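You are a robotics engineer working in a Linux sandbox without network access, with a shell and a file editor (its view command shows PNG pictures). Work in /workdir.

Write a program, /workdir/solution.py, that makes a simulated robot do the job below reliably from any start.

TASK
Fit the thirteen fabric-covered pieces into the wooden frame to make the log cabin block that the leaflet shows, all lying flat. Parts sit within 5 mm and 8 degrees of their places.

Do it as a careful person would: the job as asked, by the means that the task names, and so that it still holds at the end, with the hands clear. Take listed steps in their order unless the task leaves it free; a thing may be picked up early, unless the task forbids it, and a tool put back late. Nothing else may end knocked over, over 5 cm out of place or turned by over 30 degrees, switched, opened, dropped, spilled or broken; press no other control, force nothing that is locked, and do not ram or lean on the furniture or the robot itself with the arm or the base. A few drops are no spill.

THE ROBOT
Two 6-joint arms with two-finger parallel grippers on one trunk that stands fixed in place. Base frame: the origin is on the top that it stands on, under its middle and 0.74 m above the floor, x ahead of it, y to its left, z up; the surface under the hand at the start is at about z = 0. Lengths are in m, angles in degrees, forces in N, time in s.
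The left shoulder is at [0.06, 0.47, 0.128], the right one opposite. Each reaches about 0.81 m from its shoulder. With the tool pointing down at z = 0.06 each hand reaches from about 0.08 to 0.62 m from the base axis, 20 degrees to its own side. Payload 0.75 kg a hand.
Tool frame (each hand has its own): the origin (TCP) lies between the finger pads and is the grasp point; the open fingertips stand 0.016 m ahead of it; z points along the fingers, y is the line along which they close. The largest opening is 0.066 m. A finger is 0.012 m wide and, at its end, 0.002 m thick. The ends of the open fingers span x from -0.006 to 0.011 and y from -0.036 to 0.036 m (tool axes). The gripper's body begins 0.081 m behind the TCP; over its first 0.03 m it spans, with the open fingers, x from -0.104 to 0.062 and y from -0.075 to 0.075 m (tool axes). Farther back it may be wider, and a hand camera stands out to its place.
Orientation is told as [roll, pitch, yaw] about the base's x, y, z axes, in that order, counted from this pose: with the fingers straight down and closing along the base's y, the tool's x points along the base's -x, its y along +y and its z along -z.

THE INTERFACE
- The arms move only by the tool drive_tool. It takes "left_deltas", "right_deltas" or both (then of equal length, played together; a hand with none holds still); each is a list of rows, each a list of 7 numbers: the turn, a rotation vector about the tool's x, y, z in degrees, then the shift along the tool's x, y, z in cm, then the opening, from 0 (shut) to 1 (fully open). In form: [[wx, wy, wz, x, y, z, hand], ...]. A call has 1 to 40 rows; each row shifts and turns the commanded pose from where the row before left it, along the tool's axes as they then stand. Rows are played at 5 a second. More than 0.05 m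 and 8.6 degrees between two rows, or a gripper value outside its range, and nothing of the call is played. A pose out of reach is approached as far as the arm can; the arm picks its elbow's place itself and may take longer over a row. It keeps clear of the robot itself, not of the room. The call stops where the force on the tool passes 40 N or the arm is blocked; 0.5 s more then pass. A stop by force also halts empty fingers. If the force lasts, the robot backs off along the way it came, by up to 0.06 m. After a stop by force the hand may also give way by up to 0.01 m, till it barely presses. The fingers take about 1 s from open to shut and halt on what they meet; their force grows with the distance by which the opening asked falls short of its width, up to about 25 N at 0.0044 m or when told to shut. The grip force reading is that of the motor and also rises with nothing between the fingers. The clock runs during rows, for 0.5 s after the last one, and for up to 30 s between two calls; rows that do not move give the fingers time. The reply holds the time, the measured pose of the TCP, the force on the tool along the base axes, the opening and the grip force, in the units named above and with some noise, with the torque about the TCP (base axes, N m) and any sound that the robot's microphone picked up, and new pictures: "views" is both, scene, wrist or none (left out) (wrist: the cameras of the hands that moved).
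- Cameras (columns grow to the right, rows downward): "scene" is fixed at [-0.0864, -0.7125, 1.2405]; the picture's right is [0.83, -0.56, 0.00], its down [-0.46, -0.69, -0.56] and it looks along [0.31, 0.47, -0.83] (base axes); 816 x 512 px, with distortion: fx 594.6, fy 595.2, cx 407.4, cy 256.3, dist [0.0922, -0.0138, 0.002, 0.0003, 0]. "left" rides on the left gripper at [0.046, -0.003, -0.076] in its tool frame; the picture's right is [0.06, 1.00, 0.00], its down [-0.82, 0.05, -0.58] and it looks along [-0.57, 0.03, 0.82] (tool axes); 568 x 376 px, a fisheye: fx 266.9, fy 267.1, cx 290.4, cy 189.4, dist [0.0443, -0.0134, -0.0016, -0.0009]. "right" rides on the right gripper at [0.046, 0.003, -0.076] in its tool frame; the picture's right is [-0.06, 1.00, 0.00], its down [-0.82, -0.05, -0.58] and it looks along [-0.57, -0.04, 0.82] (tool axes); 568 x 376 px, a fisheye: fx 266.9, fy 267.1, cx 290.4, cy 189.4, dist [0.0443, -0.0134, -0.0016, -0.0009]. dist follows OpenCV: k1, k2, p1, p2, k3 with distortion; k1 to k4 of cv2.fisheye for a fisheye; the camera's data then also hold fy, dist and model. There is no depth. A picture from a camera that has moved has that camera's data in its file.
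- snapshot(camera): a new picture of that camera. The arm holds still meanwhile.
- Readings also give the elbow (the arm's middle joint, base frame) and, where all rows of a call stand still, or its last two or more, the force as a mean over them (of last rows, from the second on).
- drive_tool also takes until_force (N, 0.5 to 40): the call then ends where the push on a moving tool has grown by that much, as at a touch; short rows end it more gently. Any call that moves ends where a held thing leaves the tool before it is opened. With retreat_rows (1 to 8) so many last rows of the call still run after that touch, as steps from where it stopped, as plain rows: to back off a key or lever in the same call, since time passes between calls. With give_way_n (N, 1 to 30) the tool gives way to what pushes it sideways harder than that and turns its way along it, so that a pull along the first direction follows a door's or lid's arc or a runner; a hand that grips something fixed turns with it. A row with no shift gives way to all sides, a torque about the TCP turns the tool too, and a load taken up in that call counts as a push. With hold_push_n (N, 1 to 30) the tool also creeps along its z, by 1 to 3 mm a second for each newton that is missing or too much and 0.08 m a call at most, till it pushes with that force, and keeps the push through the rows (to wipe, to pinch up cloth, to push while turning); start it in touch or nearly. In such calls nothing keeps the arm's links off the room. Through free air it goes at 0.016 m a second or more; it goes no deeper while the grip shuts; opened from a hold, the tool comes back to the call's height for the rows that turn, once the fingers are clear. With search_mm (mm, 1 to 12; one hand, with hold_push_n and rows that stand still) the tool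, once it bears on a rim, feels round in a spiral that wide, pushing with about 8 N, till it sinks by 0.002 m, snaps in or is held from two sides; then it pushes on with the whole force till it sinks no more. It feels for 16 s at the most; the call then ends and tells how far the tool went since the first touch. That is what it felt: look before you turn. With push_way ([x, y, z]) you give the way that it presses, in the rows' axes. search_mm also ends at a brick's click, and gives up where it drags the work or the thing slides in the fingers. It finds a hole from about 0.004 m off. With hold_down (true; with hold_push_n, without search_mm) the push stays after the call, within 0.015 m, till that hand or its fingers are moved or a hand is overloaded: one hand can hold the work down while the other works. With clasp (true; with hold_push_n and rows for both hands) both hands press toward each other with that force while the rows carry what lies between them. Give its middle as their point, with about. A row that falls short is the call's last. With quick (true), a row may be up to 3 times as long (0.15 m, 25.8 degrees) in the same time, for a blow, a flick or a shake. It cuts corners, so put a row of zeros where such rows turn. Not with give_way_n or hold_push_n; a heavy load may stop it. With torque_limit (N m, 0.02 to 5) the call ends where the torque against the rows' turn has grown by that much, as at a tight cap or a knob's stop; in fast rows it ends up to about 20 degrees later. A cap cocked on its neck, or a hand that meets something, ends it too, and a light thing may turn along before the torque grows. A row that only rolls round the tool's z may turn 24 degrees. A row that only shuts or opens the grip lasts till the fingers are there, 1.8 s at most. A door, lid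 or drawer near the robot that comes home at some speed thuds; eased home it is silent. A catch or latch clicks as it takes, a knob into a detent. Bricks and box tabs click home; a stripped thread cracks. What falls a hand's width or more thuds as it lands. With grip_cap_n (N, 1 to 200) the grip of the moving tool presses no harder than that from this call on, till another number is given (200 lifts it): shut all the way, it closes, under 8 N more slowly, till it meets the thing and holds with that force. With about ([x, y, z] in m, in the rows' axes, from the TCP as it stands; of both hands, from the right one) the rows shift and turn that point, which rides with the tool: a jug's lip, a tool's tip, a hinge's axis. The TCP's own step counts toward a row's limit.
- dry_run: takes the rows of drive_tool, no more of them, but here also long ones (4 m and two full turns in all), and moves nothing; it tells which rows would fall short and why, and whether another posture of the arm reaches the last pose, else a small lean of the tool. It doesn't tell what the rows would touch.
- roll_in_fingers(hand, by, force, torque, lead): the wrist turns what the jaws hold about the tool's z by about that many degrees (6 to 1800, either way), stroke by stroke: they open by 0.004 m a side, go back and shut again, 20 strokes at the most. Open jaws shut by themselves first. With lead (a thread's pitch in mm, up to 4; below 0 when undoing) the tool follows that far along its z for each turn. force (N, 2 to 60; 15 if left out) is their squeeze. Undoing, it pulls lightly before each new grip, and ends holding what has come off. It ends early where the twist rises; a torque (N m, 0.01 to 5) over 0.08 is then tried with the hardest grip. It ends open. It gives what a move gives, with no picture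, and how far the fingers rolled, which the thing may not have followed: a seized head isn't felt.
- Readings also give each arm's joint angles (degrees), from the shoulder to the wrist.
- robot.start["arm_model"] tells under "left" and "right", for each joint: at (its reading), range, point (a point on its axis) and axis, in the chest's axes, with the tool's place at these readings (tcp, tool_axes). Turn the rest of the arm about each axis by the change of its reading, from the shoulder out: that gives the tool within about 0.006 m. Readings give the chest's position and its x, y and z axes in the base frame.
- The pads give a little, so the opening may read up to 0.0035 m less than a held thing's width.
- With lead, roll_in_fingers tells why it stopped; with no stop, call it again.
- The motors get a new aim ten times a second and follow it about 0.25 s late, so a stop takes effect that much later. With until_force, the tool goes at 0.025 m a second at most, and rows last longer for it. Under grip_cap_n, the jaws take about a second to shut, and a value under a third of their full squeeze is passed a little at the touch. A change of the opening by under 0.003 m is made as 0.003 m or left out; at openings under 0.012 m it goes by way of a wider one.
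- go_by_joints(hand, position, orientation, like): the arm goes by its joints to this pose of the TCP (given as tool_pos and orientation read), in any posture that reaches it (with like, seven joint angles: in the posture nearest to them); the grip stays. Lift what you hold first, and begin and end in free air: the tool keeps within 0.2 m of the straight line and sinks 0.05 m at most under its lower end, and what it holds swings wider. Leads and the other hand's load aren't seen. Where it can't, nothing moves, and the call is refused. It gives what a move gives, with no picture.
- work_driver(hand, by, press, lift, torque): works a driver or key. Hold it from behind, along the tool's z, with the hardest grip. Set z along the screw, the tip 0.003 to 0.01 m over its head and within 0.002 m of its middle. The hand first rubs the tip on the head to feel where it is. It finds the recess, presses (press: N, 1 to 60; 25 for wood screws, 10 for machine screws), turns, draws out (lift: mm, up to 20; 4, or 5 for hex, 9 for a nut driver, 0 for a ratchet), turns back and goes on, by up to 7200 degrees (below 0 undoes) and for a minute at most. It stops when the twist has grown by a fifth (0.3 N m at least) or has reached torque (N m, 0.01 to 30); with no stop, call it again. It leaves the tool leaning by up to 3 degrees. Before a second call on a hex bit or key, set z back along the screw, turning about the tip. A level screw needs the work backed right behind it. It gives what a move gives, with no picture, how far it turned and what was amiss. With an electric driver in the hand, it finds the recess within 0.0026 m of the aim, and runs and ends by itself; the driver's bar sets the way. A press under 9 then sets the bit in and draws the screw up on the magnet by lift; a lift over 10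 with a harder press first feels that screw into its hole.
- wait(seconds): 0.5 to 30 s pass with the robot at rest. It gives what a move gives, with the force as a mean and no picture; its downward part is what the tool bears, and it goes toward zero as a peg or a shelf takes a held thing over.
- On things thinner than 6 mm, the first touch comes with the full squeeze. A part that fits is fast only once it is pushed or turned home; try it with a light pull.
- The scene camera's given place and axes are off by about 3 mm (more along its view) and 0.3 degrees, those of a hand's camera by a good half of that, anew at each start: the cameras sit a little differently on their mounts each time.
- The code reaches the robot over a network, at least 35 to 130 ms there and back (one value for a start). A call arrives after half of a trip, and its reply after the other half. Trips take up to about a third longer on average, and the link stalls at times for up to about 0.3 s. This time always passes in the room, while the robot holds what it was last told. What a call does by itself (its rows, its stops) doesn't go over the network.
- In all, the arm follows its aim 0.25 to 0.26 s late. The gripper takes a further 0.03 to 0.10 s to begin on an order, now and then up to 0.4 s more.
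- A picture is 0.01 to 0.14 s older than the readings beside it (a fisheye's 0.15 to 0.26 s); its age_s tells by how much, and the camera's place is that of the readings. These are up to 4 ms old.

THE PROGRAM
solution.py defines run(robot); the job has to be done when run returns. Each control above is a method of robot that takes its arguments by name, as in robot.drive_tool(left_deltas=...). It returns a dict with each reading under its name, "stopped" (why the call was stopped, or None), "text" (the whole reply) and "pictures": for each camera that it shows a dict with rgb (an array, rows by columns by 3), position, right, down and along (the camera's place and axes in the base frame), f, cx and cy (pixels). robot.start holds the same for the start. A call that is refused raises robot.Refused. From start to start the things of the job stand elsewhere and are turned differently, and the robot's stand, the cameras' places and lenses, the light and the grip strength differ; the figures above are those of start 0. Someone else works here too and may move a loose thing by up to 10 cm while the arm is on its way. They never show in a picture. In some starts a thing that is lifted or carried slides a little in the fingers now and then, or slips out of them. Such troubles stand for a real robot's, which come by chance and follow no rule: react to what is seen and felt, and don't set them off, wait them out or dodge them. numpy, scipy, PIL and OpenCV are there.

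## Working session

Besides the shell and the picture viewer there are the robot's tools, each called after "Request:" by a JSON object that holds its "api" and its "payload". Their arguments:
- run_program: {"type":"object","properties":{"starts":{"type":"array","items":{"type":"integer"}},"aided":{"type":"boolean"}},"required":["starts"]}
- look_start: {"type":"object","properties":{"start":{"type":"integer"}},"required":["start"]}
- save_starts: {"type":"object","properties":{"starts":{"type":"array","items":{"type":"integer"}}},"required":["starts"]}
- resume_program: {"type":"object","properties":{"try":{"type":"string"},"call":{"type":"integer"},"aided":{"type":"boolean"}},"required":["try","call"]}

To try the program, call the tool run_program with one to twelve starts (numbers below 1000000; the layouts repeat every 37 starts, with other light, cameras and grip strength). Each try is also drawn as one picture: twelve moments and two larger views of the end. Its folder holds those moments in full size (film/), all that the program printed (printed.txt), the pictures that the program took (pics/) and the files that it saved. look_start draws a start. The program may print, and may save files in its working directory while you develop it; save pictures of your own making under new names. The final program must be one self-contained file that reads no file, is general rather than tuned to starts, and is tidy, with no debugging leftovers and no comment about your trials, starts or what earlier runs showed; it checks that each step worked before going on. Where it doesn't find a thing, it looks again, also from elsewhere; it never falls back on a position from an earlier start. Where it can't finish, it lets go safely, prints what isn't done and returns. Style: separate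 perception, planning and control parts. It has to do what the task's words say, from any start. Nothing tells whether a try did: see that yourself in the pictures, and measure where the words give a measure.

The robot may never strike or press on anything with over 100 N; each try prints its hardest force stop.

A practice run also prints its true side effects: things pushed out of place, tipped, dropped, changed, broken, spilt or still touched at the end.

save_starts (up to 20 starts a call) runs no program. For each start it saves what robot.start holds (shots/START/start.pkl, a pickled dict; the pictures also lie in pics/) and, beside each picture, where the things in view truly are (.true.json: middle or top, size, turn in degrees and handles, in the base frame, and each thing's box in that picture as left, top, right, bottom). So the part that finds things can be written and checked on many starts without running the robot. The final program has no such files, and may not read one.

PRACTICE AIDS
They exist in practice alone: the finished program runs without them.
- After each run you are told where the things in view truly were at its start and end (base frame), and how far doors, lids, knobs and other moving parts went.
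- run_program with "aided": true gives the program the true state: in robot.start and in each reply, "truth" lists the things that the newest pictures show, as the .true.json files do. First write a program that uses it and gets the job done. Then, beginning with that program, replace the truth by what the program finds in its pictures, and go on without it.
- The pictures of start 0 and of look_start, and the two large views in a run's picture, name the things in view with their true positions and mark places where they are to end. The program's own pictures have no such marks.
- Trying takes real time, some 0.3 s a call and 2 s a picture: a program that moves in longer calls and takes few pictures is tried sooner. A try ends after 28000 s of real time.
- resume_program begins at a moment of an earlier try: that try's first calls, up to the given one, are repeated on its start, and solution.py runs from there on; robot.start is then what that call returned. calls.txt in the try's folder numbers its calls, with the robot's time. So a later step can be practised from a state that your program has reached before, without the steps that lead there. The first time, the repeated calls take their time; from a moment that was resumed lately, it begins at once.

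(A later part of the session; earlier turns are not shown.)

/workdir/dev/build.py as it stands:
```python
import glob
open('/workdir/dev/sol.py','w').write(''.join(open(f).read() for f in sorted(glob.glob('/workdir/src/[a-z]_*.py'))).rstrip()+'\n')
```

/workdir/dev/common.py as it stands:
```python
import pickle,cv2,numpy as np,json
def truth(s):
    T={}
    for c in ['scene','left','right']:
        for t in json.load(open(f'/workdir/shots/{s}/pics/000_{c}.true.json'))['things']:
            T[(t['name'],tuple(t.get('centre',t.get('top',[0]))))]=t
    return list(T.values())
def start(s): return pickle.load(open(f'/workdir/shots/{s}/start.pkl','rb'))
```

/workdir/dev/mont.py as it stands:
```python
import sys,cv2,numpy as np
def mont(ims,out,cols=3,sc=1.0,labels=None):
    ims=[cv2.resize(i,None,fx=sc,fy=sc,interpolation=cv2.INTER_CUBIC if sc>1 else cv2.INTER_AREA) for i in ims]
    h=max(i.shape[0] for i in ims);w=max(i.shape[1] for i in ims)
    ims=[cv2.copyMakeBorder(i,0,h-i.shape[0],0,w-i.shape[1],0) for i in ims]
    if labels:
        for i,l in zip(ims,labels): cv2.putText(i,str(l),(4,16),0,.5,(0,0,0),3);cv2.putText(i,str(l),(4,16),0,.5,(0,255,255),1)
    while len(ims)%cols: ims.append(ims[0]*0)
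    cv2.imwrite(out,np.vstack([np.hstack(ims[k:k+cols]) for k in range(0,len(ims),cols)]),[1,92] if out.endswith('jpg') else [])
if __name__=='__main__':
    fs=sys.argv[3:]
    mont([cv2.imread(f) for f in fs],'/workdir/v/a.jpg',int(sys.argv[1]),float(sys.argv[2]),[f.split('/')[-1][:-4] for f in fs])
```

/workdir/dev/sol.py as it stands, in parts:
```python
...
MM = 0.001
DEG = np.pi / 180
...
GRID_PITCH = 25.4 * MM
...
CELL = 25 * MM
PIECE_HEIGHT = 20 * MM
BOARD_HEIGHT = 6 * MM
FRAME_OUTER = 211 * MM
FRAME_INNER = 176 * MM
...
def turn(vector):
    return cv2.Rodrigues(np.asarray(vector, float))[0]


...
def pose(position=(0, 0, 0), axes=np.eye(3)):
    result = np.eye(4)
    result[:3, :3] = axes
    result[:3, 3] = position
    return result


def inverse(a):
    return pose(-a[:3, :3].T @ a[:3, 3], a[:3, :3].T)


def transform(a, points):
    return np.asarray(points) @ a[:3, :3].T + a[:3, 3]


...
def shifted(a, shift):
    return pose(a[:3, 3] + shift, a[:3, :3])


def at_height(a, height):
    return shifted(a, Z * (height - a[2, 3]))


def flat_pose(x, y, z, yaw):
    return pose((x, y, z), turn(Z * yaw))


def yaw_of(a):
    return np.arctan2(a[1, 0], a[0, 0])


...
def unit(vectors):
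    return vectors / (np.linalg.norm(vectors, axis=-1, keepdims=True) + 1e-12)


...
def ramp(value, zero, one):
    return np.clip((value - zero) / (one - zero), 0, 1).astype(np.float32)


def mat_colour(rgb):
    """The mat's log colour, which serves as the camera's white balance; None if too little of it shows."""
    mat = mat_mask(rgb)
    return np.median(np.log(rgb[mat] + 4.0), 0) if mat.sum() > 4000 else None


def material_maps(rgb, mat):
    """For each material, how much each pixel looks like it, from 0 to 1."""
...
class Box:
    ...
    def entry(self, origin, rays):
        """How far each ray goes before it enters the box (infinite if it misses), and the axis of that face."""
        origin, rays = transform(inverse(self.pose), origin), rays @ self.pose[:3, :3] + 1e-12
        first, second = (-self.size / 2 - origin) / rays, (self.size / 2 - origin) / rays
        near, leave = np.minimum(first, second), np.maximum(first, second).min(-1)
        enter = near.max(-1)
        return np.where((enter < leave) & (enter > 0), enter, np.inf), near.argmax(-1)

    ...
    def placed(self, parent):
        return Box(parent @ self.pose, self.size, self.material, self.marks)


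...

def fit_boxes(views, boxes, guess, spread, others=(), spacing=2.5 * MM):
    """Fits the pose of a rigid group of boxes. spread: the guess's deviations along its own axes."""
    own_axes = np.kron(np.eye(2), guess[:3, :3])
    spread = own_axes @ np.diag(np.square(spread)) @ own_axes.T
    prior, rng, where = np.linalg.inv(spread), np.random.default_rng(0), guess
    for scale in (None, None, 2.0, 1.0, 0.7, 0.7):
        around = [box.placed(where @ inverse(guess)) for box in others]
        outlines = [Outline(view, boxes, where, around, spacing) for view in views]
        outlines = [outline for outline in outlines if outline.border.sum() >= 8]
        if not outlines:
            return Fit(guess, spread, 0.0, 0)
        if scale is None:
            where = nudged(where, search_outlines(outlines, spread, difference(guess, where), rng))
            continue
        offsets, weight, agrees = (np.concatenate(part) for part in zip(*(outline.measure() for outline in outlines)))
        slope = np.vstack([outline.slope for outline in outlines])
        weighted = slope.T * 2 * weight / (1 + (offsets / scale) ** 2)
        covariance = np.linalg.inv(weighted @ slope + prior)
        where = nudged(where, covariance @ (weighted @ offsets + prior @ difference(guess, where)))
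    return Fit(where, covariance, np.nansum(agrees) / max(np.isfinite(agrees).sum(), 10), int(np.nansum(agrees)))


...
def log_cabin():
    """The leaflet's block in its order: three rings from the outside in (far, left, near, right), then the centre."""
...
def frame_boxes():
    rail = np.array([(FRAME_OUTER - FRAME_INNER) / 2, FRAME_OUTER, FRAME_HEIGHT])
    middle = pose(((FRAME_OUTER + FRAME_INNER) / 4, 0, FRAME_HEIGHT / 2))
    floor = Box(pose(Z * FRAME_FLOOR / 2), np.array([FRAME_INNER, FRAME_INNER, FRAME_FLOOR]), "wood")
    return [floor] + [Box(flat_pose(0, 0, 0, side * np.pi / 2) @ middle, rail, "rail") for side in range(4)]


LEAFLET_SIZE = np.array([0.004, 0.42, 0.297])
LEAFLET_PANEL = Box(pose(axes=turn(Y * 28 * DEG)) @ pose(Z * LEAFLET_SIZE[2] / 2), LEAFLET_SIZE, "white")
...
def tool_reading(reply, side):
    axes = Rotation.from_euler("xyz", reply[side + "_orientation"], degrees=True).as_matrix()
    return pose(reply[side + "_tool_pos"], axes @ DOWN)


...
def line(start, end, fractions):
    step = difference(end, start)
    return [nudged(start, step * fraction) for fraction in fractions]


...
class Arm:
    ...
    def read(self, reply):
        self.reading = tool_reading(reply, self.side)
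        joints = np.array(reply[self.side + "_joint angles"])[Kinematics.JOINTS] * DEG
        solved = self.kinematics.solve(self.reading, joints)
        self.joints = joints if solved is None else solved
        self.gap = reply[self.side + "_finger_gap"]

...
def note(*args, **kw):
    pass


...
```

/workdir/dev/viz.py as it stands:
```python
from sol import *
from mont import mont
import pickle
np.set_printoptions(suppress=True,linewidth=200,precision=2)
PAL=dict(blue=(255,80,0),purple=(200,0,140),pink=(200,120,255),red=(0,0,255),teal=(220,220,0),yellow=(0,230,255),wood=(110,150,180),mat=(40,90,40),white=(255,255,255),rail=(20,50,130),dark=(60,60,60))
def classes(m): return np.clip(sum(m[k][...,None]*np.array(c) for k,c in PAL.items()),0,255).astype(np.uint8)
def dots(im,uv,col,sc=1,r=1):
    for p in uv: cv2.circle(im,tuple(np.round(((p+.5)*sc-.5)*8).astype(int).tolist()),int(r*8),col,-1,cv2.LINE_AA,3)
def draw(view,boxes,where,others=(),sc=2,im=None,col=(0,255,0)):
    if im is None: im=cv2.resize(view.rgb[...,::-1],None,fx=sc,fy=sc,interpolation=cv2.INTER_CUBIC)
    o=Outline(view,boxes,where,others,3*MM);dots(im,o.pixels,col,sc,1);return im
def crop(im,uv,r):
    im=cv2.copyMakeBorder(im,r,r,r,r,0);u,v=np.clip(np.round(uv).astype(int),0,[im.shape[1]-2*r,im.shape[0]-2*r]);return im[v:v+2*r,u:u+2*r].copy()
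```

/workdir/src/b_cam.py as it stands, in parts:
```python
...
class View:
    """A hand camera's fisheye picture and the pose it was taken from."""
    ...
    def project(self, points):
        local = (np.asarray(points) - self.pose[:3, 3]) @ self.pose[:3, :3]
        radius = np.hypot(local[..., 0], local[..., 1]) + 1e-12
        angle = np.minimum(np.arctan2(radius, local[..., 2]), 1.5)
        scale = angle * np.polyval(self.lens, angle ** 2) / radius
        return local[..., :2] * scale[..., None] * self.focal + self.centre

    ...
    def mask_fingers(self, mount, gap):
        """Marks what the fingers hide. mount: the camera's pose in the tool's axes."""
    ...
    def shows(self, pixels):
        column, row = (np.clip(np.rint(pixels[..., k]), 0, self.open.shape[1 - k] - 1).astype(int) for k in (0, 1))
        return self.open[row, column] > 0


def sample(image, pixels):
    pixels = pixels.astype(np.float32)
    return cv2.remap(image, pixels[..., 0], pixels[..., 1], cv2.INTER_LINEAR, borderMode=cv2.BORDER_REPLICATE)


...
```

View /workdir/v/a.png

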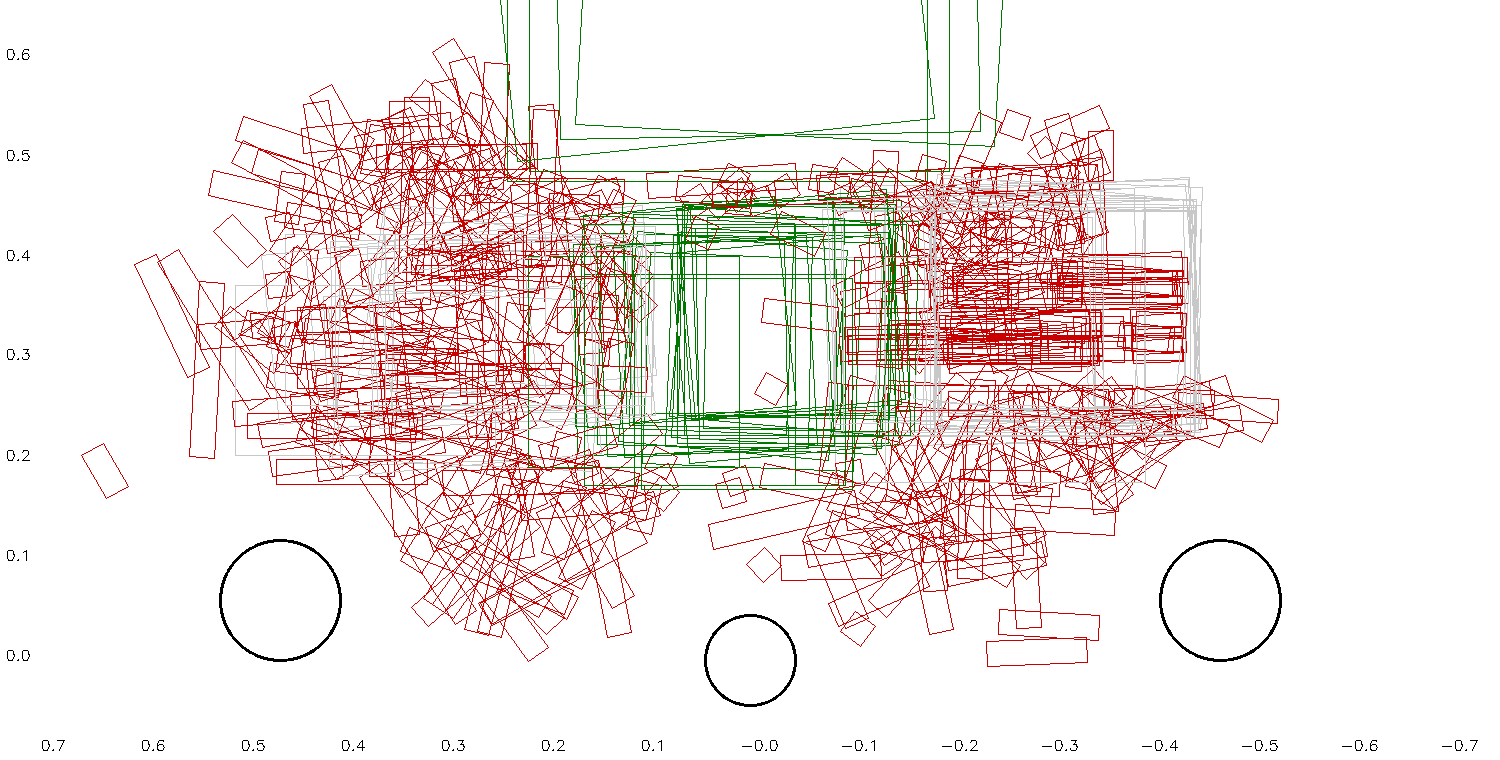

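```bash
cd /workdir/dev; cat > sets.py <<'E'
from viz import *
D=pickle.load(open('/workdir/v/sets.pkl','rb'))
def load(run,hover=False):
    T,E=D[run];out=[];mat={}
    off={s:np.mean([(e['tool']-e['read'])[:3,3] for e in E if e['side']==s],0)*[1,1,0] for s in('left','right')}
    k=np.round((off['left']-off['right'])/GRID_PITCH)*GRID_PITCH
    for e in E:
        tag=e['tag'] if e['tag']=='start' else e['tag'][0]
        if tag=='hover' and not hover: continue
        v=View({**e['pic'],'rgb':cv2.imdecode(e['pic']['rgb'],1)});v.mask_fingers(inverse(e['tool'])@v.pose,.066)
        m=mat_colour(v.rgb);mat[e['side']]=m if m is not None else mat[e['side']];v.materials=material_maps(v.rgb,mat[e['side']])
        if e['side']=='right': v.pose=shifted(v.pose,k)
        v.side=e['side'];v.tag=e['tag'];out.append(v)
    return T,out,(off['left']+off['right']+k)/2
E
cat > t11.py <<'E'
from sets import *
ims=[]
for run in list(D)[:6]:
    T,V,off=load(run)
    x,y=np.arange(.66,-.08,-.002),np.arange(.74,-.64,-.002);P=np.stack(np.broadcast_arrays(x[:,None],y[None],.023),-1)
    acc=0;W=1e-9
    for v in V:
        px=v.project(P);d=P-v.pose[:3,3];r=np.linalg.norm(d,axis=-1);w=v.shows(px)*(-d[...,2]/r)**4/r**4
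        acc=acc+sample(v.smooth,px)*w[...,None];W=W+w
    ims.append((acc/W[...,None])[...,::-1].astype(np.uint8))
mont(ims,'../v/a.jpg',2,1.25,list(D)[:6])
E
python3 t11.py
```

```text
(no output)
```

View /workdir/v/a.jpg

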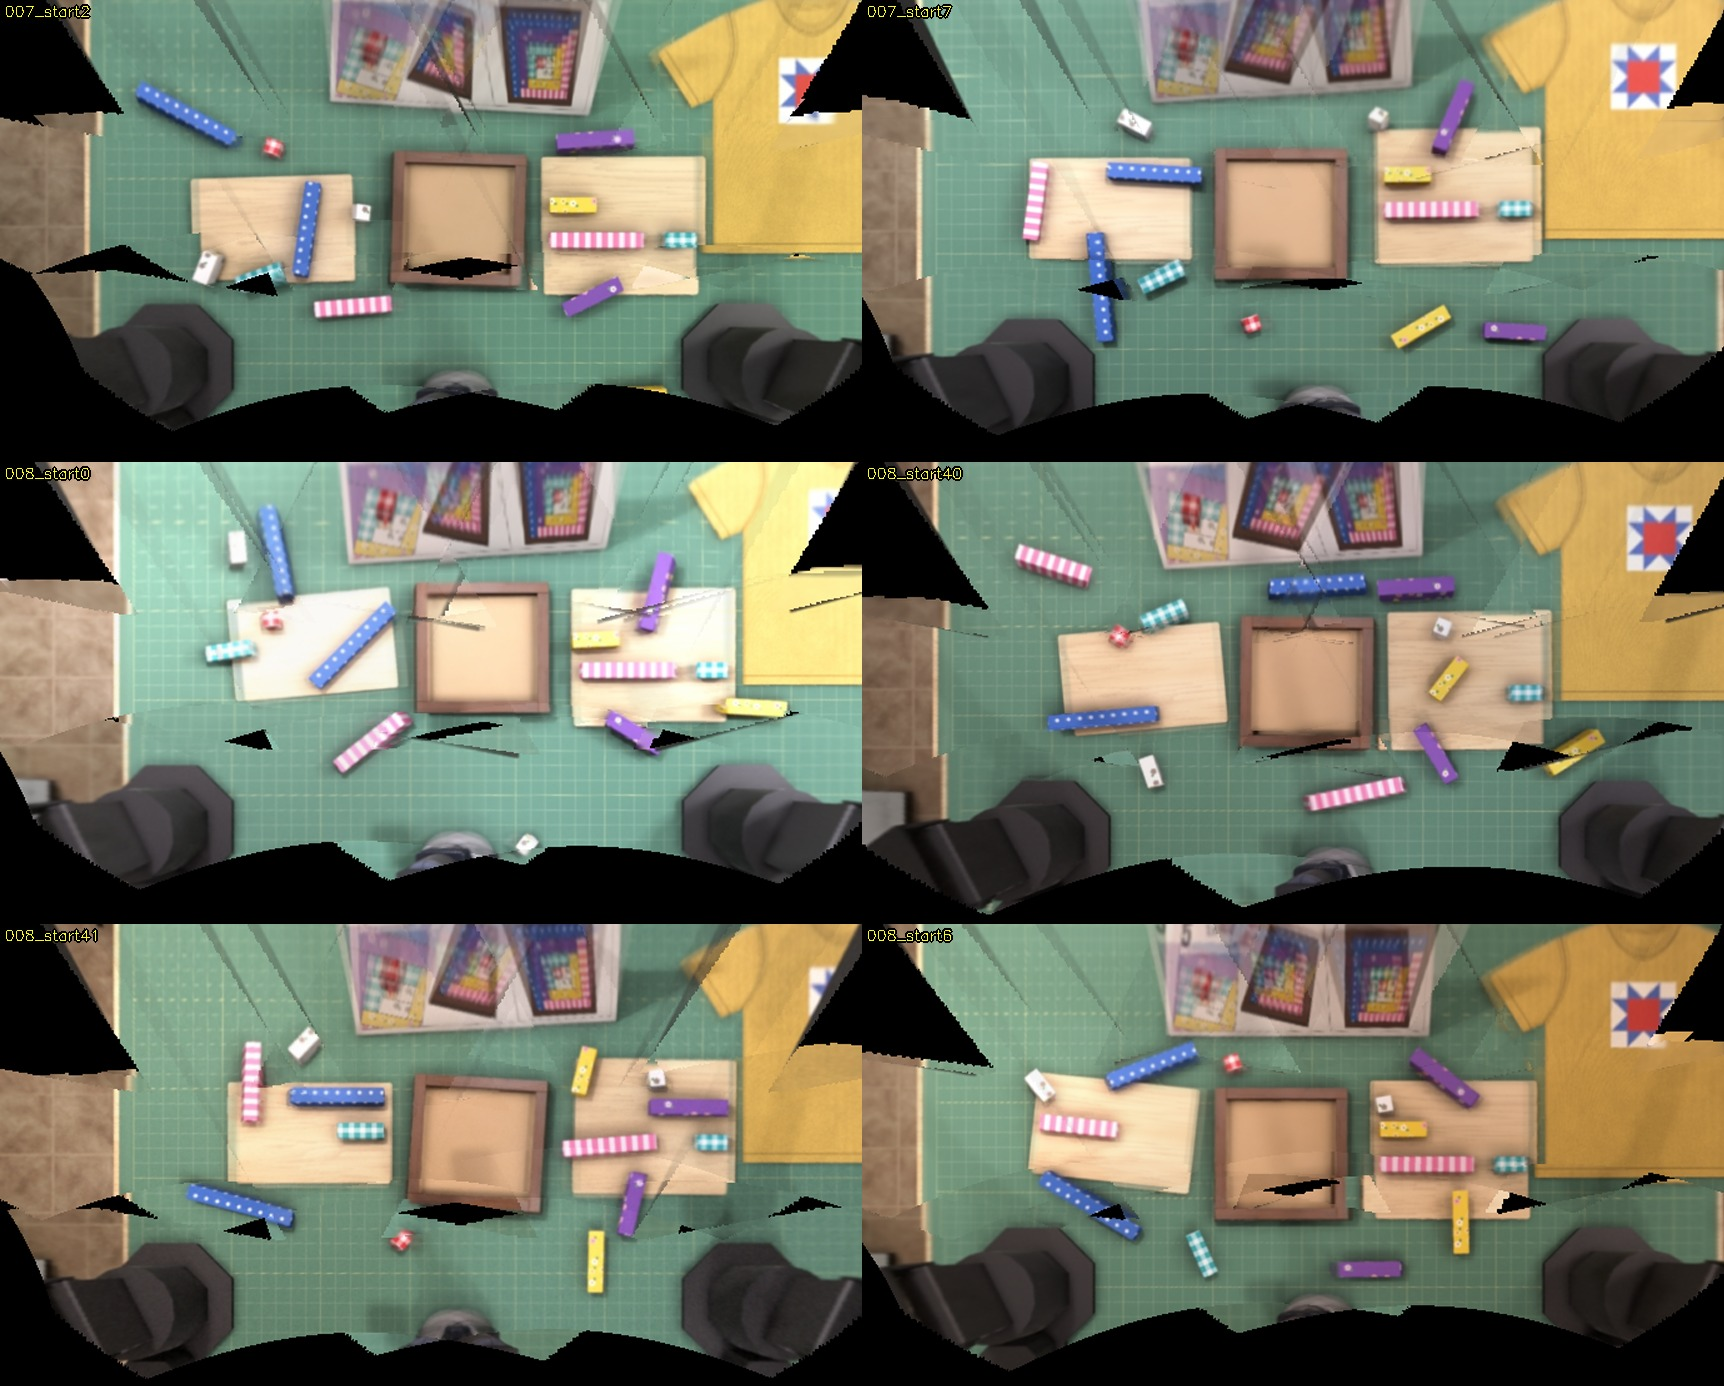

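```bash
cd /workdir/dev; cat > t12.py <<'E'
from sets import *
from common import start
st=start(0)
x,y=np.arange(.7,-.12,-.002),np.arange(.78,-.78,-.002);P=np.stack(np.broadcast_arrays(x[:,None],y[None],.023),-1)
ims=[]
for poses in ([(.32,.14,.22,0,0),(.23,.10,.24,0,0),(.15,.21,.24,22,0),(.22,.32,.24,0,0),(.31,.48,.24,0,0),(.42,.30,.24,0,0)],
              [(.40,.08,.2,0,0),(.28,.08,.2,0,0),(.16,.14,.2,10,-30),(.13,.26,.2,15,-30),(.27,.28,.2,0,0),(.28,.52,.2,10,0),(.42,.5,.2,0,0),(.46,.34,.2,0,0)]):
  W=0;N=0
  for side in('left','right'):
    v=View(st['pictures'][side]);m=inverse(tool_reading(st,side))@v.pose;v.mask_fingers(m,.066);s=1 if side=='left' else -1
    for a,b,c,p,yw in poses:
        v.pose=pose((a,b*s,c),turn(Z*yw*s*DEG)@turn(Y*p*DEG)@DOWN)@m
        px=v.project(P);d=P-v.pose[:3,3];r=np.linalg.norm(d,axis=-1);cs=-d[...,2]/r
        W=np.maximum(W,v.shows(px)*cs);N=N+v.shows(px)*(cs>.65)
  im=np.dstack([ramp(W,.5,1)*255,ramp(N,0,3)*255,0*W]).astype(np.uint8)
  for t in np.arange(0,.7,.1): cv2.line(im,(0,int((.7-t)*500)),(780,int((.7-t)*500)),(0,0,255),1)
  for t in np.arange(-.6,.7,.2): cv2.line(im,(int((.78-t)*500),0),(int((.78-t)*500),410),(0,0,255),1)
  ims.append(im)
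mont(ims,'../v/a.jpg',2,1)
E
python3 t12.py
```

```text
(no output)
```

View /workdir/v/a.jpg

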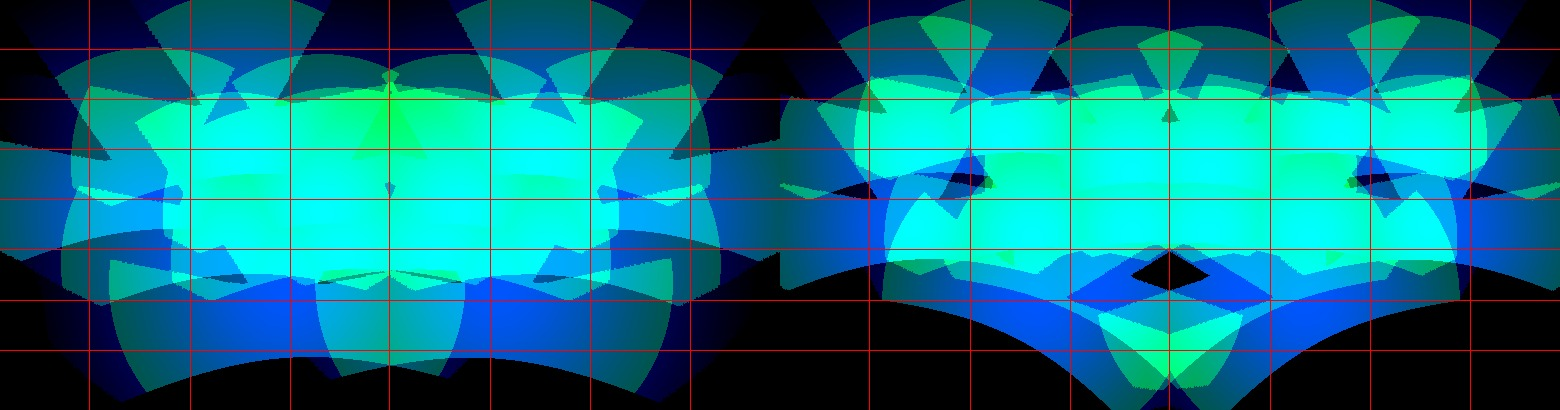

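```bash
cd /workdir; cat >> src/d_block.py <<'E'


class TopMap:
    """What several views show of each material, as seen from straight above at the height of the pieces' tops."""

    PITCH = 2.5 * MM

    def __init__(self, views, hidden_by=()):
        x, y = np.arange(-0.12, 0.74, self.PITCH), np.arange(-0.8, 0.8, self.PITCH)
        self.points = np.stack(np.broadcast_arrays(x[None], y[:, None], PIECE_HEIGHT + BOARD_HEIGHT / 2), -1)
        totals, weights = dict.fromkeys(views[0].materials, 0), 0
        for view in views:
            pixels, offsets = view.project(self.points), self.points - view.pose[:3, 3]
            distance, rays = np.linalg.norm(offsets, axis=-1), unit(offsets)
            seen = view.shows(pixels) & (rays[..., 2] < -0.45)
            for box in hidden_by:
                seen &= box.entry(view.pose[:3, 3], rays)[0] > distance + 20 * MM
            samples = {name: sample(image, pixels) for name, image in view.materials.items()}
            weight = (seen * (rays[..., 2] * 0.3 / distance) ** 4 * np.clip(sum(samples.values()), 0.2, 1)).astype(np.float32)
            totals, weights = {name: totals[name] + weight * samples[name] for name in totals}, weights + weight
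        self.materials = {name: total / (weights + 1e-4) for name, total in totals.items()}

    def mean(self, image, yaw, middle, size):
        """At each spot, the image's mean over a rectangle that lies at middle in axes turned by yaw."""
        half = int((np.abs(middle) + np.divide(size, 2)).sum() / self.PITCH) + 1
        spots = np.dstack(np.meshgrid(*[np.arange(-half, half + 1) * self.PITCH] * 2)) @ turn(Z * yaw)[:2, :2]
        kernel = ramp(np.abs(spots - middle) - np.divide(size, 2), self.PITCH / 2, -self.PITCH / 2).prod(-1)
        return cv2.filter2D(image, -1, kernel / kernel.sum(), borderType=cv2.BORDER_CONSTANT)

    def peaks(self, score, yaws, count=1):
        """The score and pose at the highest peaks of score(yaw)."""
        scores = np.array([score(yaw) for yaw in yaws])
        best = scores.max(0)
        spots = np.argwhere(best == cv2.dilate(best, np.ones((9, 9), np.uint8)))
        spots = spots[np.argsort(-best[tuple(spots.T)])[:count]]
        return [(best[row, column], flat_pose(*self.points[row, column, :2], 0, yaws[scores[:, row, column].argmax()]))
                for row, column in spots]


def best_views(views, where, count):
    """The views that show a place most squarely and most fully."""
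    points = transform(where, list(itertools.product((-CELL, 0, CELL), (-CELL, 0, CELL), (0,))))

    def worth(view):
        offset = where[:3, 3] - view.pose[:3, 3]
        return view.shows(view.project(points)).mean() * -offset[2] / (offset @ offset)

    return sorted(views, key=worth, reverse=True)[:count]


def find_frame(views):
    """The frame's pose, its x pointing away from the robot; None if it doesn't show."""
    top = TopMap(views)
    rail, width = top.materials["rail"], (FRAME_OUTER - FRAME_INNER) / 2

    def score(yaw):
        sides = [top.mean(rail, yaw + side * np.pi / 2, (FRAME_OUTER / 2 - width / 2, 0), (width, FRAME_OUTER)) for side in range(4)]
        return np.mean(sides, 0) + np.min(sides, 0) - top.mean(rail, yaw, (0, 0), (FRAME_INNER - CELL,) * 2)

    guess = top.peaks(score, np.arange(-45, 45, 5) * DEG)[0][1]
    fit = fit_boxes(best_views(views, guess, 3), frame_boxes(), guess, on_table(5 * MM, 2 * DEG), spacing=5 * MM)
    note("find frame", fit=fit)
    return flattened(fit.pose) if fit.quality > 0.4 else None


def find_leaflet(views, frame):
    """The pose of the leaflet's lower edge behind the frame; None if it doesn't show."""
    top = TopMap(views)
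    paper, mat, width = top.materials["white"], top.materials["mat"], LEAFLET_SIZE[1]
    behind = top.points[..., 0] > frame[0, 3] + FRAME_OUTER / 4

    def score(yaw):
        edge = top.mean(paper - mat, yaw, (CELL / 2, 0), (CELL, width)) + top.mean(mat - paper, yaw, (-CELL / 2, 0), (CELL, width))
        return behind * (edge + sum(top.mean(mat, yaw, (CELL, way * (width + 2 * CELL) / 2), (2 * CELL, CELL)) for way in (1, -1)) / 4)

    guess = top.peaks(score, np.arange(-30, 31, 3) * DEG)[0][1] @ pose(X * 15 * MM)
    fit = fit_boxes(best_views(views, guess, 4), [LEAFLET_PANEL], guess, on_table(10 * MM, 2 * DEG), spacing=10 * MM)
    note("find leaflet", fit=fit)
    return flattened(fit.pose) if fit.quality > 0.3 else None


def coverage(views, piece, where):
    """How evenly the piece's fabric covers its cells there, less how far it goes on beyond their ends."""
    spots = np.array(list(itertools.product(*[np.linspace(-9, 9, 7) * MM] * 2, [PIECE_HEIGHT / 2])))
    middles = (np.arange(piece.cells + 2) - (piece.cells + 1) / 2) * CELL
    points = transform(where, spots + middles[:, None, None] * X)
    total, count = 0, 0
    for view in views:
        pixels, rays = view.project(points), unit(points - view.pose[:3, 3])
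        counted = view.shows(pixels)
        counted[[0, -1]] &= np.isinf(piece.box.placed(where).entry(view.pose[:3, 3], rays[[0, -1]])[0])
        total, count = total + (counted * sample(view.materials[piece.fabric], pixels)).sum(1), count + counted.sum(1)
    share = total / np.maximum(count, 10)
    return (share[1:-1].min() - share[[0, -1]].max()) / max(share[1:-1].mean(), 0.4)


def lying_spread(piece, shift=5 * MM):
    return np.r_[shift, shift, 3 * MM, np.array([7, min(8, 16 / piece.cells), 5 if piece.cells > 2 else 8]) * DEG]


def find_piece(top, views, piece, taken):
    """The piece's pose, clear of the boxes that are taken; None if it doesn't show."""
    fabric, length = top.materials[piece.fabric].copy(), piece.cells * CELL
    for box in taken:
        if piece.fabric in (box.material, "white"):
            fabric[box.distance(top.points) < 5 * MM] = 0

    def score(yaw):
        inside = top.mean(fabric, yaw, (0, 0), (length - 4 * MM, CELL - 4 * MM))
        ends = [top.mean(fabric, yaw, (way * (length / 2 + 10 * MM), 0), (12 * MM, CELL)) for way in (1, -1)]
        sides = [top.mean(fabric, yaw, (0, way * (CELL / 2 + 8 * MM)), (length, 10 * MM)) for way in (1, -1)]
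        return inside - (sum(sides) + sum(ends) / 2) / 3 - np.max(sides + ends, 0) / 4

    found = []
    peaks = top.peaks(score, np.arange(0, 90 if piece.cells == 1 else 180, 6 if piece.cells > 3 else 10) * DEG, 4)
    for height, guess in peaks:
        if height > max(0.05, peaks[0][0] / 3):
            seen_in = best_views(views, guess, 3)
            fit = fit_boxes(seen_in, [piece.box], at_height(guess, (PIECE_HEIGHT + BOARD_HEIGHT) / 2), lying_spread(piece))
            found.append((fit.quality + coverage(seen_in, piece, fit.pose) + height, fit.pose))
            note("candidate", piece=piece, height=height, fit=fit, cover=found[-1][0] - height - fit.quality)
    worth, where = max(found, key=lambda candidate: candidate[0], default=(0, None))
    return where if worth > 1.2 else None
E
python3 - <<'E'
p='/workdir/src/a_geom.py';s=open(p).read()
s=s.replace('''def yaw_of(a):''','''def flattened(a):
    return flat_pose(*a[:2, 3], 0, yaw_of(a))


def yaw_of(a):''')
open(p,'w').write(s)
p='/workdir/src/c_colour.py';s=open(p).read()
s=s.replace('''def fit_boxes(''','''def on_table(shift, angle):
    """The spread of a thing that stands flat on the table."""
    return [shift, shift, 0.2 * MM, 0.1 * DEG, 0.1 * DEG, angle]


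def fit_boxes(''')
open(p,'w').write(s)
E
python3 dev/build.py; cd dev; cat > t13.py <<'E'
from sets import *
import sol,time,sys
C=[]
sol.note=lambda tag,**k:C.append((tag,k))
for run in list(D)[int(sys.argv[1])::2]:
    T,V,off=load(run);t0=time.time();C.clear()
    F=find_frame(V);t=[t for t in T if 'frame' in t['name']][0];off=(F[:3,3]-t['centre'])*[1,1,0]
    L=find_leaflet(V,F);tl=[t for t in T if 'leaflet' in t['name']]
    s='%s frame q%.2f yaw %.1f'%(run,C[0][1]['fit'].quality,yaw_of(F)/DEG-t['yaw']-90)+' leaflet q%.2f'%C[1][1]['fit'].quality
    if L is None: L=C[1][1]['fit'].pose
    if tl: s+=' %s %.1f'%(((L@pose((.0965,0,0)))[:2,3]-off[:2]-tl[0]['centre'][:2])*1000,yaw_of(L)/DEG-tl[0]['yaw']-90)
    print(s,'%.1fs'%(time.time()-t0));t0=time.time()
    top=TopMap(V,[LEAFLET_PANEL.placed(L)]);taken=[];s=''
    for p in sorted(log_cabin(),key=lambda p:p.fabric=='white'):
        C.clear();p.pose=find_piece(top,V,p,taken);out=[]
        for _,k in C:
            e=min(np.linalg.norm(k['fit'].pose[:3,3]-off-t['centre']) for t in T if 'fabric' in t['name'] and round(t['size'][0]/CELL)==p.cells)
            out.append('%s%.2f(%.1f %.1f %.1f e%.0f)'%('*' if k['fit'].pose is p.pose else '',k['height']+k['cover']+k['fit'].quality,k['height'],k['fit'].quality,k['cover'],e*1000))
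            if k['fit'].pose is p.pose: bad=e>.005 or k['height']+k['cover']+k['fit'].quality<1.7
        if p.pose is not None: taken.append(p.box.placed(p.pose))
        if p.pose is None or bad or p.fabric=='white': print('  ',p,*out)
    print('  %.1fs'%(time.time()-t0))
E
(python3 t13.py 0 > /tmp/a0 &  python3 t13.py 1 > /tmp/a1; wait); cat /tmp/a0 /tmp/a1
```

```text
007_start2 frame q0.98 yaw 0.2 leaflet q0.00 2.9s
   blue 7-cell piece 2.15(0.9 0.7 0.6 e1) *2.15(0.8 0.8 0.5 e269)
   blue 6-cell piece 0.54(0.6 0.6 -0.6 e278) 0.54(0.5 0.6 -0.6 e257)
   yellow 4-cell piece *1.82(0.7 0.6 0.5 e151) 1.43(0.3 0.3 0.8 e585) 1.04(0.3 0.3 0.5 e383) 1.41(0.3 0.4 0.8 e523)
   yellow 3-cell piece 0.26(0.3 0.0 -0.0 e495) 0.47(0.3 0.2 0.0 e327) 0.67(0.2 0.4 0.0 e269) 0.53(0.2 0.5 -0.3 e504)
   white 2-cell piece *2.76(0.8 1.0 0.9 e3) 1.43(0.7 0.6 0.1 e407) 1.69(0.6 0.8 0.3 e259) 0.67(0.6 0.6 -0.5 e277)
   white 1-cell piece *2.84(0.8 1.0 1.0 e2) 2.14(0.8 1.0 0.4 e722) 2.21(0.8 0.5 1.0 e701) 2.67(0.8 0.9 1.0 e770)
  19.2s
008_start0 frame q0.92 yaw 0.3 leaflet q0.00 2.8s
   teal 2-cell piece *1.62(0.4 0.5 0.7 e7) 0.74(0.1 0.6 -0.0 e75)
   red 1-cell piece *1.50(0.3 0.5 0.8 e6)
   white 2-cell piece *2.84(0.9 1.0 0.9 e3) 1.31(0.7 0.5 0.1 e475) 1.77(0.6 0.3 0.9 e515) 2.45(0.6 1.0 0.9 e332)
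   white 1-cell piece 1.68(0.7 0.4 0.6 e122) 1.50(0.6 0.2 0.7 e697) 1.30(0.6 0.3 0.4 e77) *1.79(0.6 0.7 0.5 e730)
  18.1s
008_start41 frame q0.96 yaw -0.5 leaflet q0.00 [ 4.91 -0.53] -0.1 2.7s
   white 2-cell piece *2.81(0.8 1.0 1.0 e1) 1.12(0.6 0.3 0.2 e506) 0.99(0.5 0.4 -0.0 e147) 1.85(0.5 0.6 0.7 e302)
   white 1-cell piece *2.84(0.9 1.0 1.0 e3) 1.86(0.7 0.8 0.4 e307) 1.19(0.7 0.1 0.4 e489) 2.10(0.6 0.6 1.0 e282)
  18.5s
008_start46 frame q0.99 yaw -0.1 leaflet q0.00 [ 4.57 -0.46] 0.2 2.6s
   blue 7-cell piece *2.90(0.9 1.0 1.0 e5) 2.40(0.8 0.9 0.7 e226)
   pink 6-cell piece *1.63(0.3 1.0 0.4 e1) 1.62(0.3 1.0 0.4 e1) 0.23(0.2 0.6 -0.6 e49) 0.68(0.2 0.9 -0.4 e28)
   pink 5-cell piece *1.31(0.1 1.0 0.2 e0)
   white 2-cell piece *2.68(0.8 0.9 1.0 e1) 0.93(0.7 0.2 -0.0 e531) 0.93(0.6 0.2 0.1 e199) 1.34(0.6 0.3 0.4 e495)
   white 1-cell piece *2.82(0.9 0.9 1.0 e1) 1.93(0.8 0.9 0.2 e390) -0.24(0.7 0.0 -0.9 e473) 1.24(0.7 0.2 0.3 e456)
  17.6s
008_start25 frame q0.93 yaw 0.1 leaflet q0.00 [4.88 0.03] -0.6 2.6s
   pink 5-cell piece *1.49(0.2 1.0 0.2 e2) 0.61(0.2 0.6 -0.1 e27) 0.41(0.1 0.8 -0.5 e18)
   white 2-cell piece *2.65(0.7 1.0 1.0 e8) 1.62(0.7 0.5 0.4 e554) 1.56(0.7 0.5 0.4 e246) 1.51(0.6 0.6 0.3 e112)
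   white 1-cell piece *2.78(0.8 1.0 1.0 e0) 2.20(0.8 0.9 0.6 e530) 1.29(0.8 0.4 0.1 e556) 2.23(0.8 0.5 0.9 e491)
  18.2s
008_start35 frame q0.97 yaw 0.0 leaflet q0.00 [5.14 0.83] 0.1 2.6s
   white 2-cell piece *2.75(0.8 1.0 1.0 e1) 0.71(0.7 0.0 0.0 e579) 1.27(0.7 0.5 0.0 e481) 1.06(0.5 0.8 -0.2 e345)
   white 1-cell piece *2.88(0.9 1.0 1.0 e1) 0.56(0.8 0.0 -0.2 e387) 2.10(0.8 0.9 0.4 e395) 2.35(0.8 0.7 0.9 e355)
  16.8s
007_start7 frame q0.92 yaw -0.0 leaflet q0.00 [6.37 0.14] 0.2 3.0s
   blue 7-cell piece 1.61(0.8 0.8 0.0 e204) 1.72(0.8 0.8 0.1 e212) *2.69(0.7 1.0 1.0 e5) 0.29(0.4 0.4 -0.5 e101)
   blue 6-cell piece *2.77(0.9 0.9 1.0 e5)
   white 2-cell piece *2.80(0.9 1.0 0.9 e2) 1.45(0.7 0.5 0.3 e442) 0.76(0.6 0.1 0.0 e285) 1.42(0.6 0.5 0.4 e257)
   white 1-cell piece 2.46(0.8 0.7 1.0 e4) 2.12(0.8 0.8 0.6 e385) *2.73(0.8 1.0 1.0 e424) 2.08(0.8 0.6 0.8 e469)
  19.1s
008_start40 frame q0.98 yaw 0.3 leaflet q0.00 [5.27 1.2 ] 0.4 2.8s
   white 2-cell piece *2.85(0.9 1.0 1.0 e1) 1.99(0.6 0.7 0.7 e376) 1.63(0.6 0.5 0.6 e336) 0.80(0.6 0.3 -0.0 e358)
   white 1-cell piece *2.73(0.9 0.9 1.0 e1) 2.69(0.8 0.9 1.0 e361) 2.21(0.8 0.9 0.5 e325) 1.83(0.7 0.4 0.7 e333)
  18.3s
008_start6 frame q0.95 yaw -0.0 leaflet q0.00 [ 5.57 -1.05] 0.1 2.9s
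   white 2-cell piece *2.91(0.9 1.0 1.0 e2) 1.67(0.7 0.6 0.4 e370) 0.99(0.5 0.5 -0.0 e233) 1.03(0.5 0.6 0.0 e317)
   white 1-cell piece *2.87(0.9 1.0 1.0 e1) 2.21(0.7 0.5 1.0 e649) 1.45(0.7 0.5 0.3 e336) 1.67(0.6 0.4 0.7 e397)
  18.4s
008_start57 frame q0.93 yaw -0.0 leaflet q0.00 2.6s
   teal 2-cell piece *2.06(0.8 0.5 0.8 e11)
   red 1-cell piece *2.53(0.6 0.9 1.0 e296) 2.52(0.5 1.0 1.0 e2)
   white 2-cell piece *2.85(0.9 1.0 0.9 e3) 1.42(0.8 0.4 0.3 e238) 1.78(0.6 0.6 0.6 e216) 1.47(0.6 0.9 -0.0 e65)
   white 1-cell piece *2.79(0.9 1.0 1.0 e2) 1.65(0.8 0.3 0.6 e246) 2.17(0.7 0.5 1.0 e222) 2.65(0.7 1.0 1.0 e246)
  17.5s
008_start30 frame q0.85 yaw 0.1 leaflet q0.00 [ 4.28 -0.09] 0.0 2.8s
   white 2-cell piece *2.87(0.9 1.0 1.0 e1) 2.30(0.7 0.7 0.9 e526) 0.66(0.6 0.3 -0.2 e223) 1.73(0.6 0.7 0.4 e62)
   white 1-cell piece *2.93(0.9 1.0 1.0 e2) 1.87(0.9 0.0 1.0 e389) 1.83(0.8 0.7 0.3 e437) 2.26(0.7 0.6 1.0 e414)
  17.7s
008_start73 frame q0.97 yaw 0.1 leaflet q0.00 2.7s
   white 2-cell piece *2.76(0.8 1.0 0.9 e1) 1.12(0.6 0.5 -0.0 e492) 2.01(0.6 0.8 0.6 e311) 1.57(0.6 0.6 0.4 e292)
   white 1-cell piece *2.80(0.9 0.9 1.0 e1) 2.54(0.8 0.8 1.0 e354) 2.06(0.8 0.9 0.4 e377) 1.27(0.6 0.3 0.4 e191)
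  17.0s
```

```bash
cd /workdir/dev; cat > t14.py <<'E'
from sets import *
import sol,time,sys
C=[];ims=[];lab=[]
sol.note=lambda tag,**k:C.append((tag,k))
for run in ['007_start2','008_start0','007_start7','008_start40','008_start57','008_start73']:
    T,V,off=load(run);C.clear()
    F=find_frame(V);find_leaflet(V,F);L=C[1][1]['fit'].pose
    top=TopMap(V,[LEAFLET_PANEL.placed(L)]);taken=[]
    for t in T:
        if 'fabric' in t['name'] and t['size'][0]>.03: taken.append(Box(flat_pose(*(t['centre']+off),t['yaw']*DEG),np.array(t['size']),'blue'))
    C.clear();p=log_cabin()[11];find_piece(top,V,p,taken)
    for _,k in C:
        w=k['fit'].pose
        for v in best_views(V,w,2):
            ims.append(crop(draw(v,[p.box],w,sc=3),v.project(w[:3,3])*3,100));lab.append('%.2f z%.0f'%(k['height']+k['cover']+k['fit'].quality,w[2,3]*1000))
mont(ims,'../v/a.jpg',8,1,lab)
E
python3 t14.py
```

```text
(no output)
```

View /workdir/v/a.jpg

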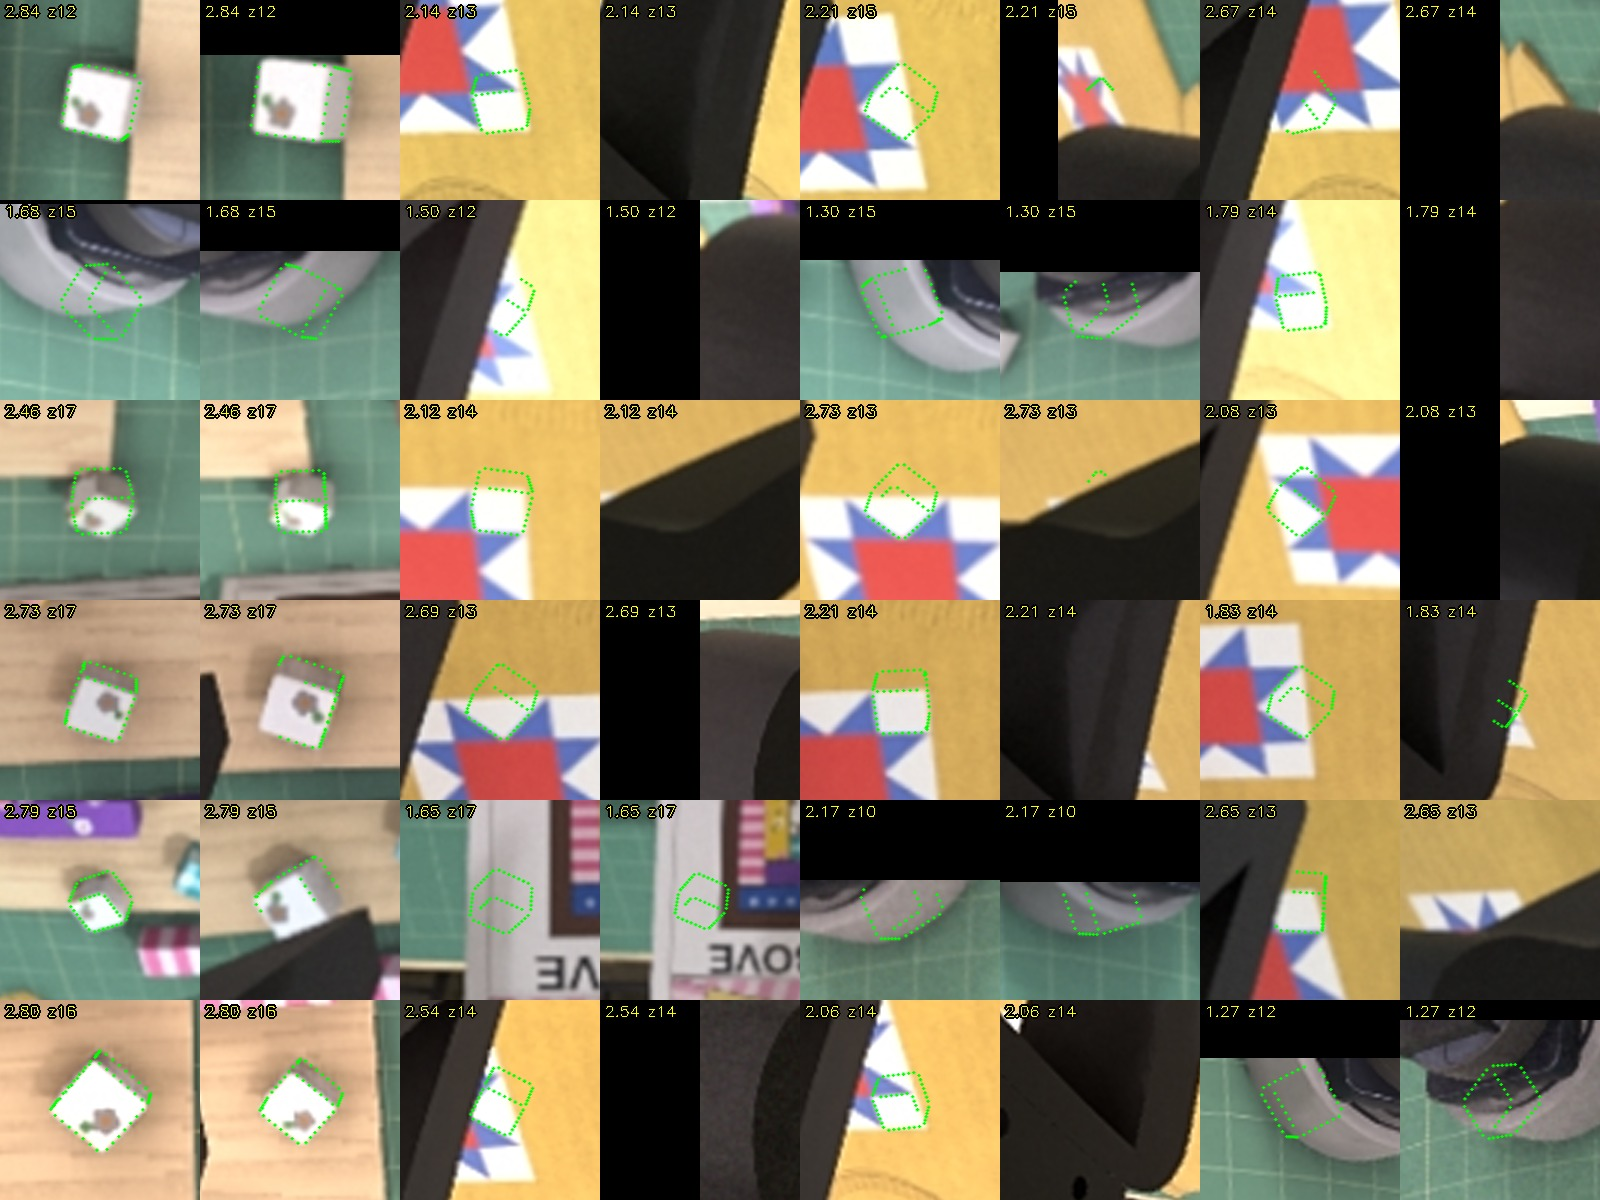

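```bash
cd /workdir/dev; cat > t15.py <<'E'
from sets import *
ims=[];lab=[]
for run,n,fab in [('008_start46',6,'pink'),('008_start46',5,'pink'),('008_start25',5,'pink'),('008_start0',2,'teal'),('008_start0',1,'red'),('008_start57',2,'teal')]:
    T,V,off=load(run)
    for t in T:
        if 'fabric' in t['name'] and round(t['size'][0]/CELL)==n:
            w=flat_pose(*(t['centre']+off),t['yaw']*DEG)
            if max(sample(v.materials[fab],v.project(transform(w,np.c_[np.linspace(-.01,.01,9),np.zeros(9),np.full(9,.01)]))[None]).mean() for v in best_views(V,w,3))<.05: continue
            for v in best_views(V,w,3):
                for im in (v.rgb[...,::-1],classes(v.materials)):
                    ims.append(crop(cv2.resize(im,None,fx=2,fy=2),v.project(w[:3,3])*2,110));lab.append(run[4:]+v.side[0])
mont(ims,'../v/a.jpg',6,1,lab)
E
python3 t15.py
```

```text
Traceback (most recent call last):
  File "/workdir/dev/t15.py", line 10, in <module>
    for im in (v.rgb[...,::-1],classes(v.materials)):
                               ~~~~~~~^^^^^^^^^^^^^
  File "/workdir/dev/viz.py", line 6, in classes
    def classes(m): return np.clip(sum(m[k][...,None]*np.array(c) for k,c in PAL.items()),0,255).astype(np.uint8)
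                                   ~~~^^^^^^^^^^^^^^^^^^^^^^^^^^^^^^^^^^^^^^^^^^^^^^^^^^^
  File "/workdir/dev/viz.py", line 6, in <genexpr>
    def classes(m): return np.clip(sum(m[k][...,None]*np.array(c) for k,c in PAL.items()),0,255).astype(np.uint8)
                                       ~^^^
KeyError: 'dark'
```

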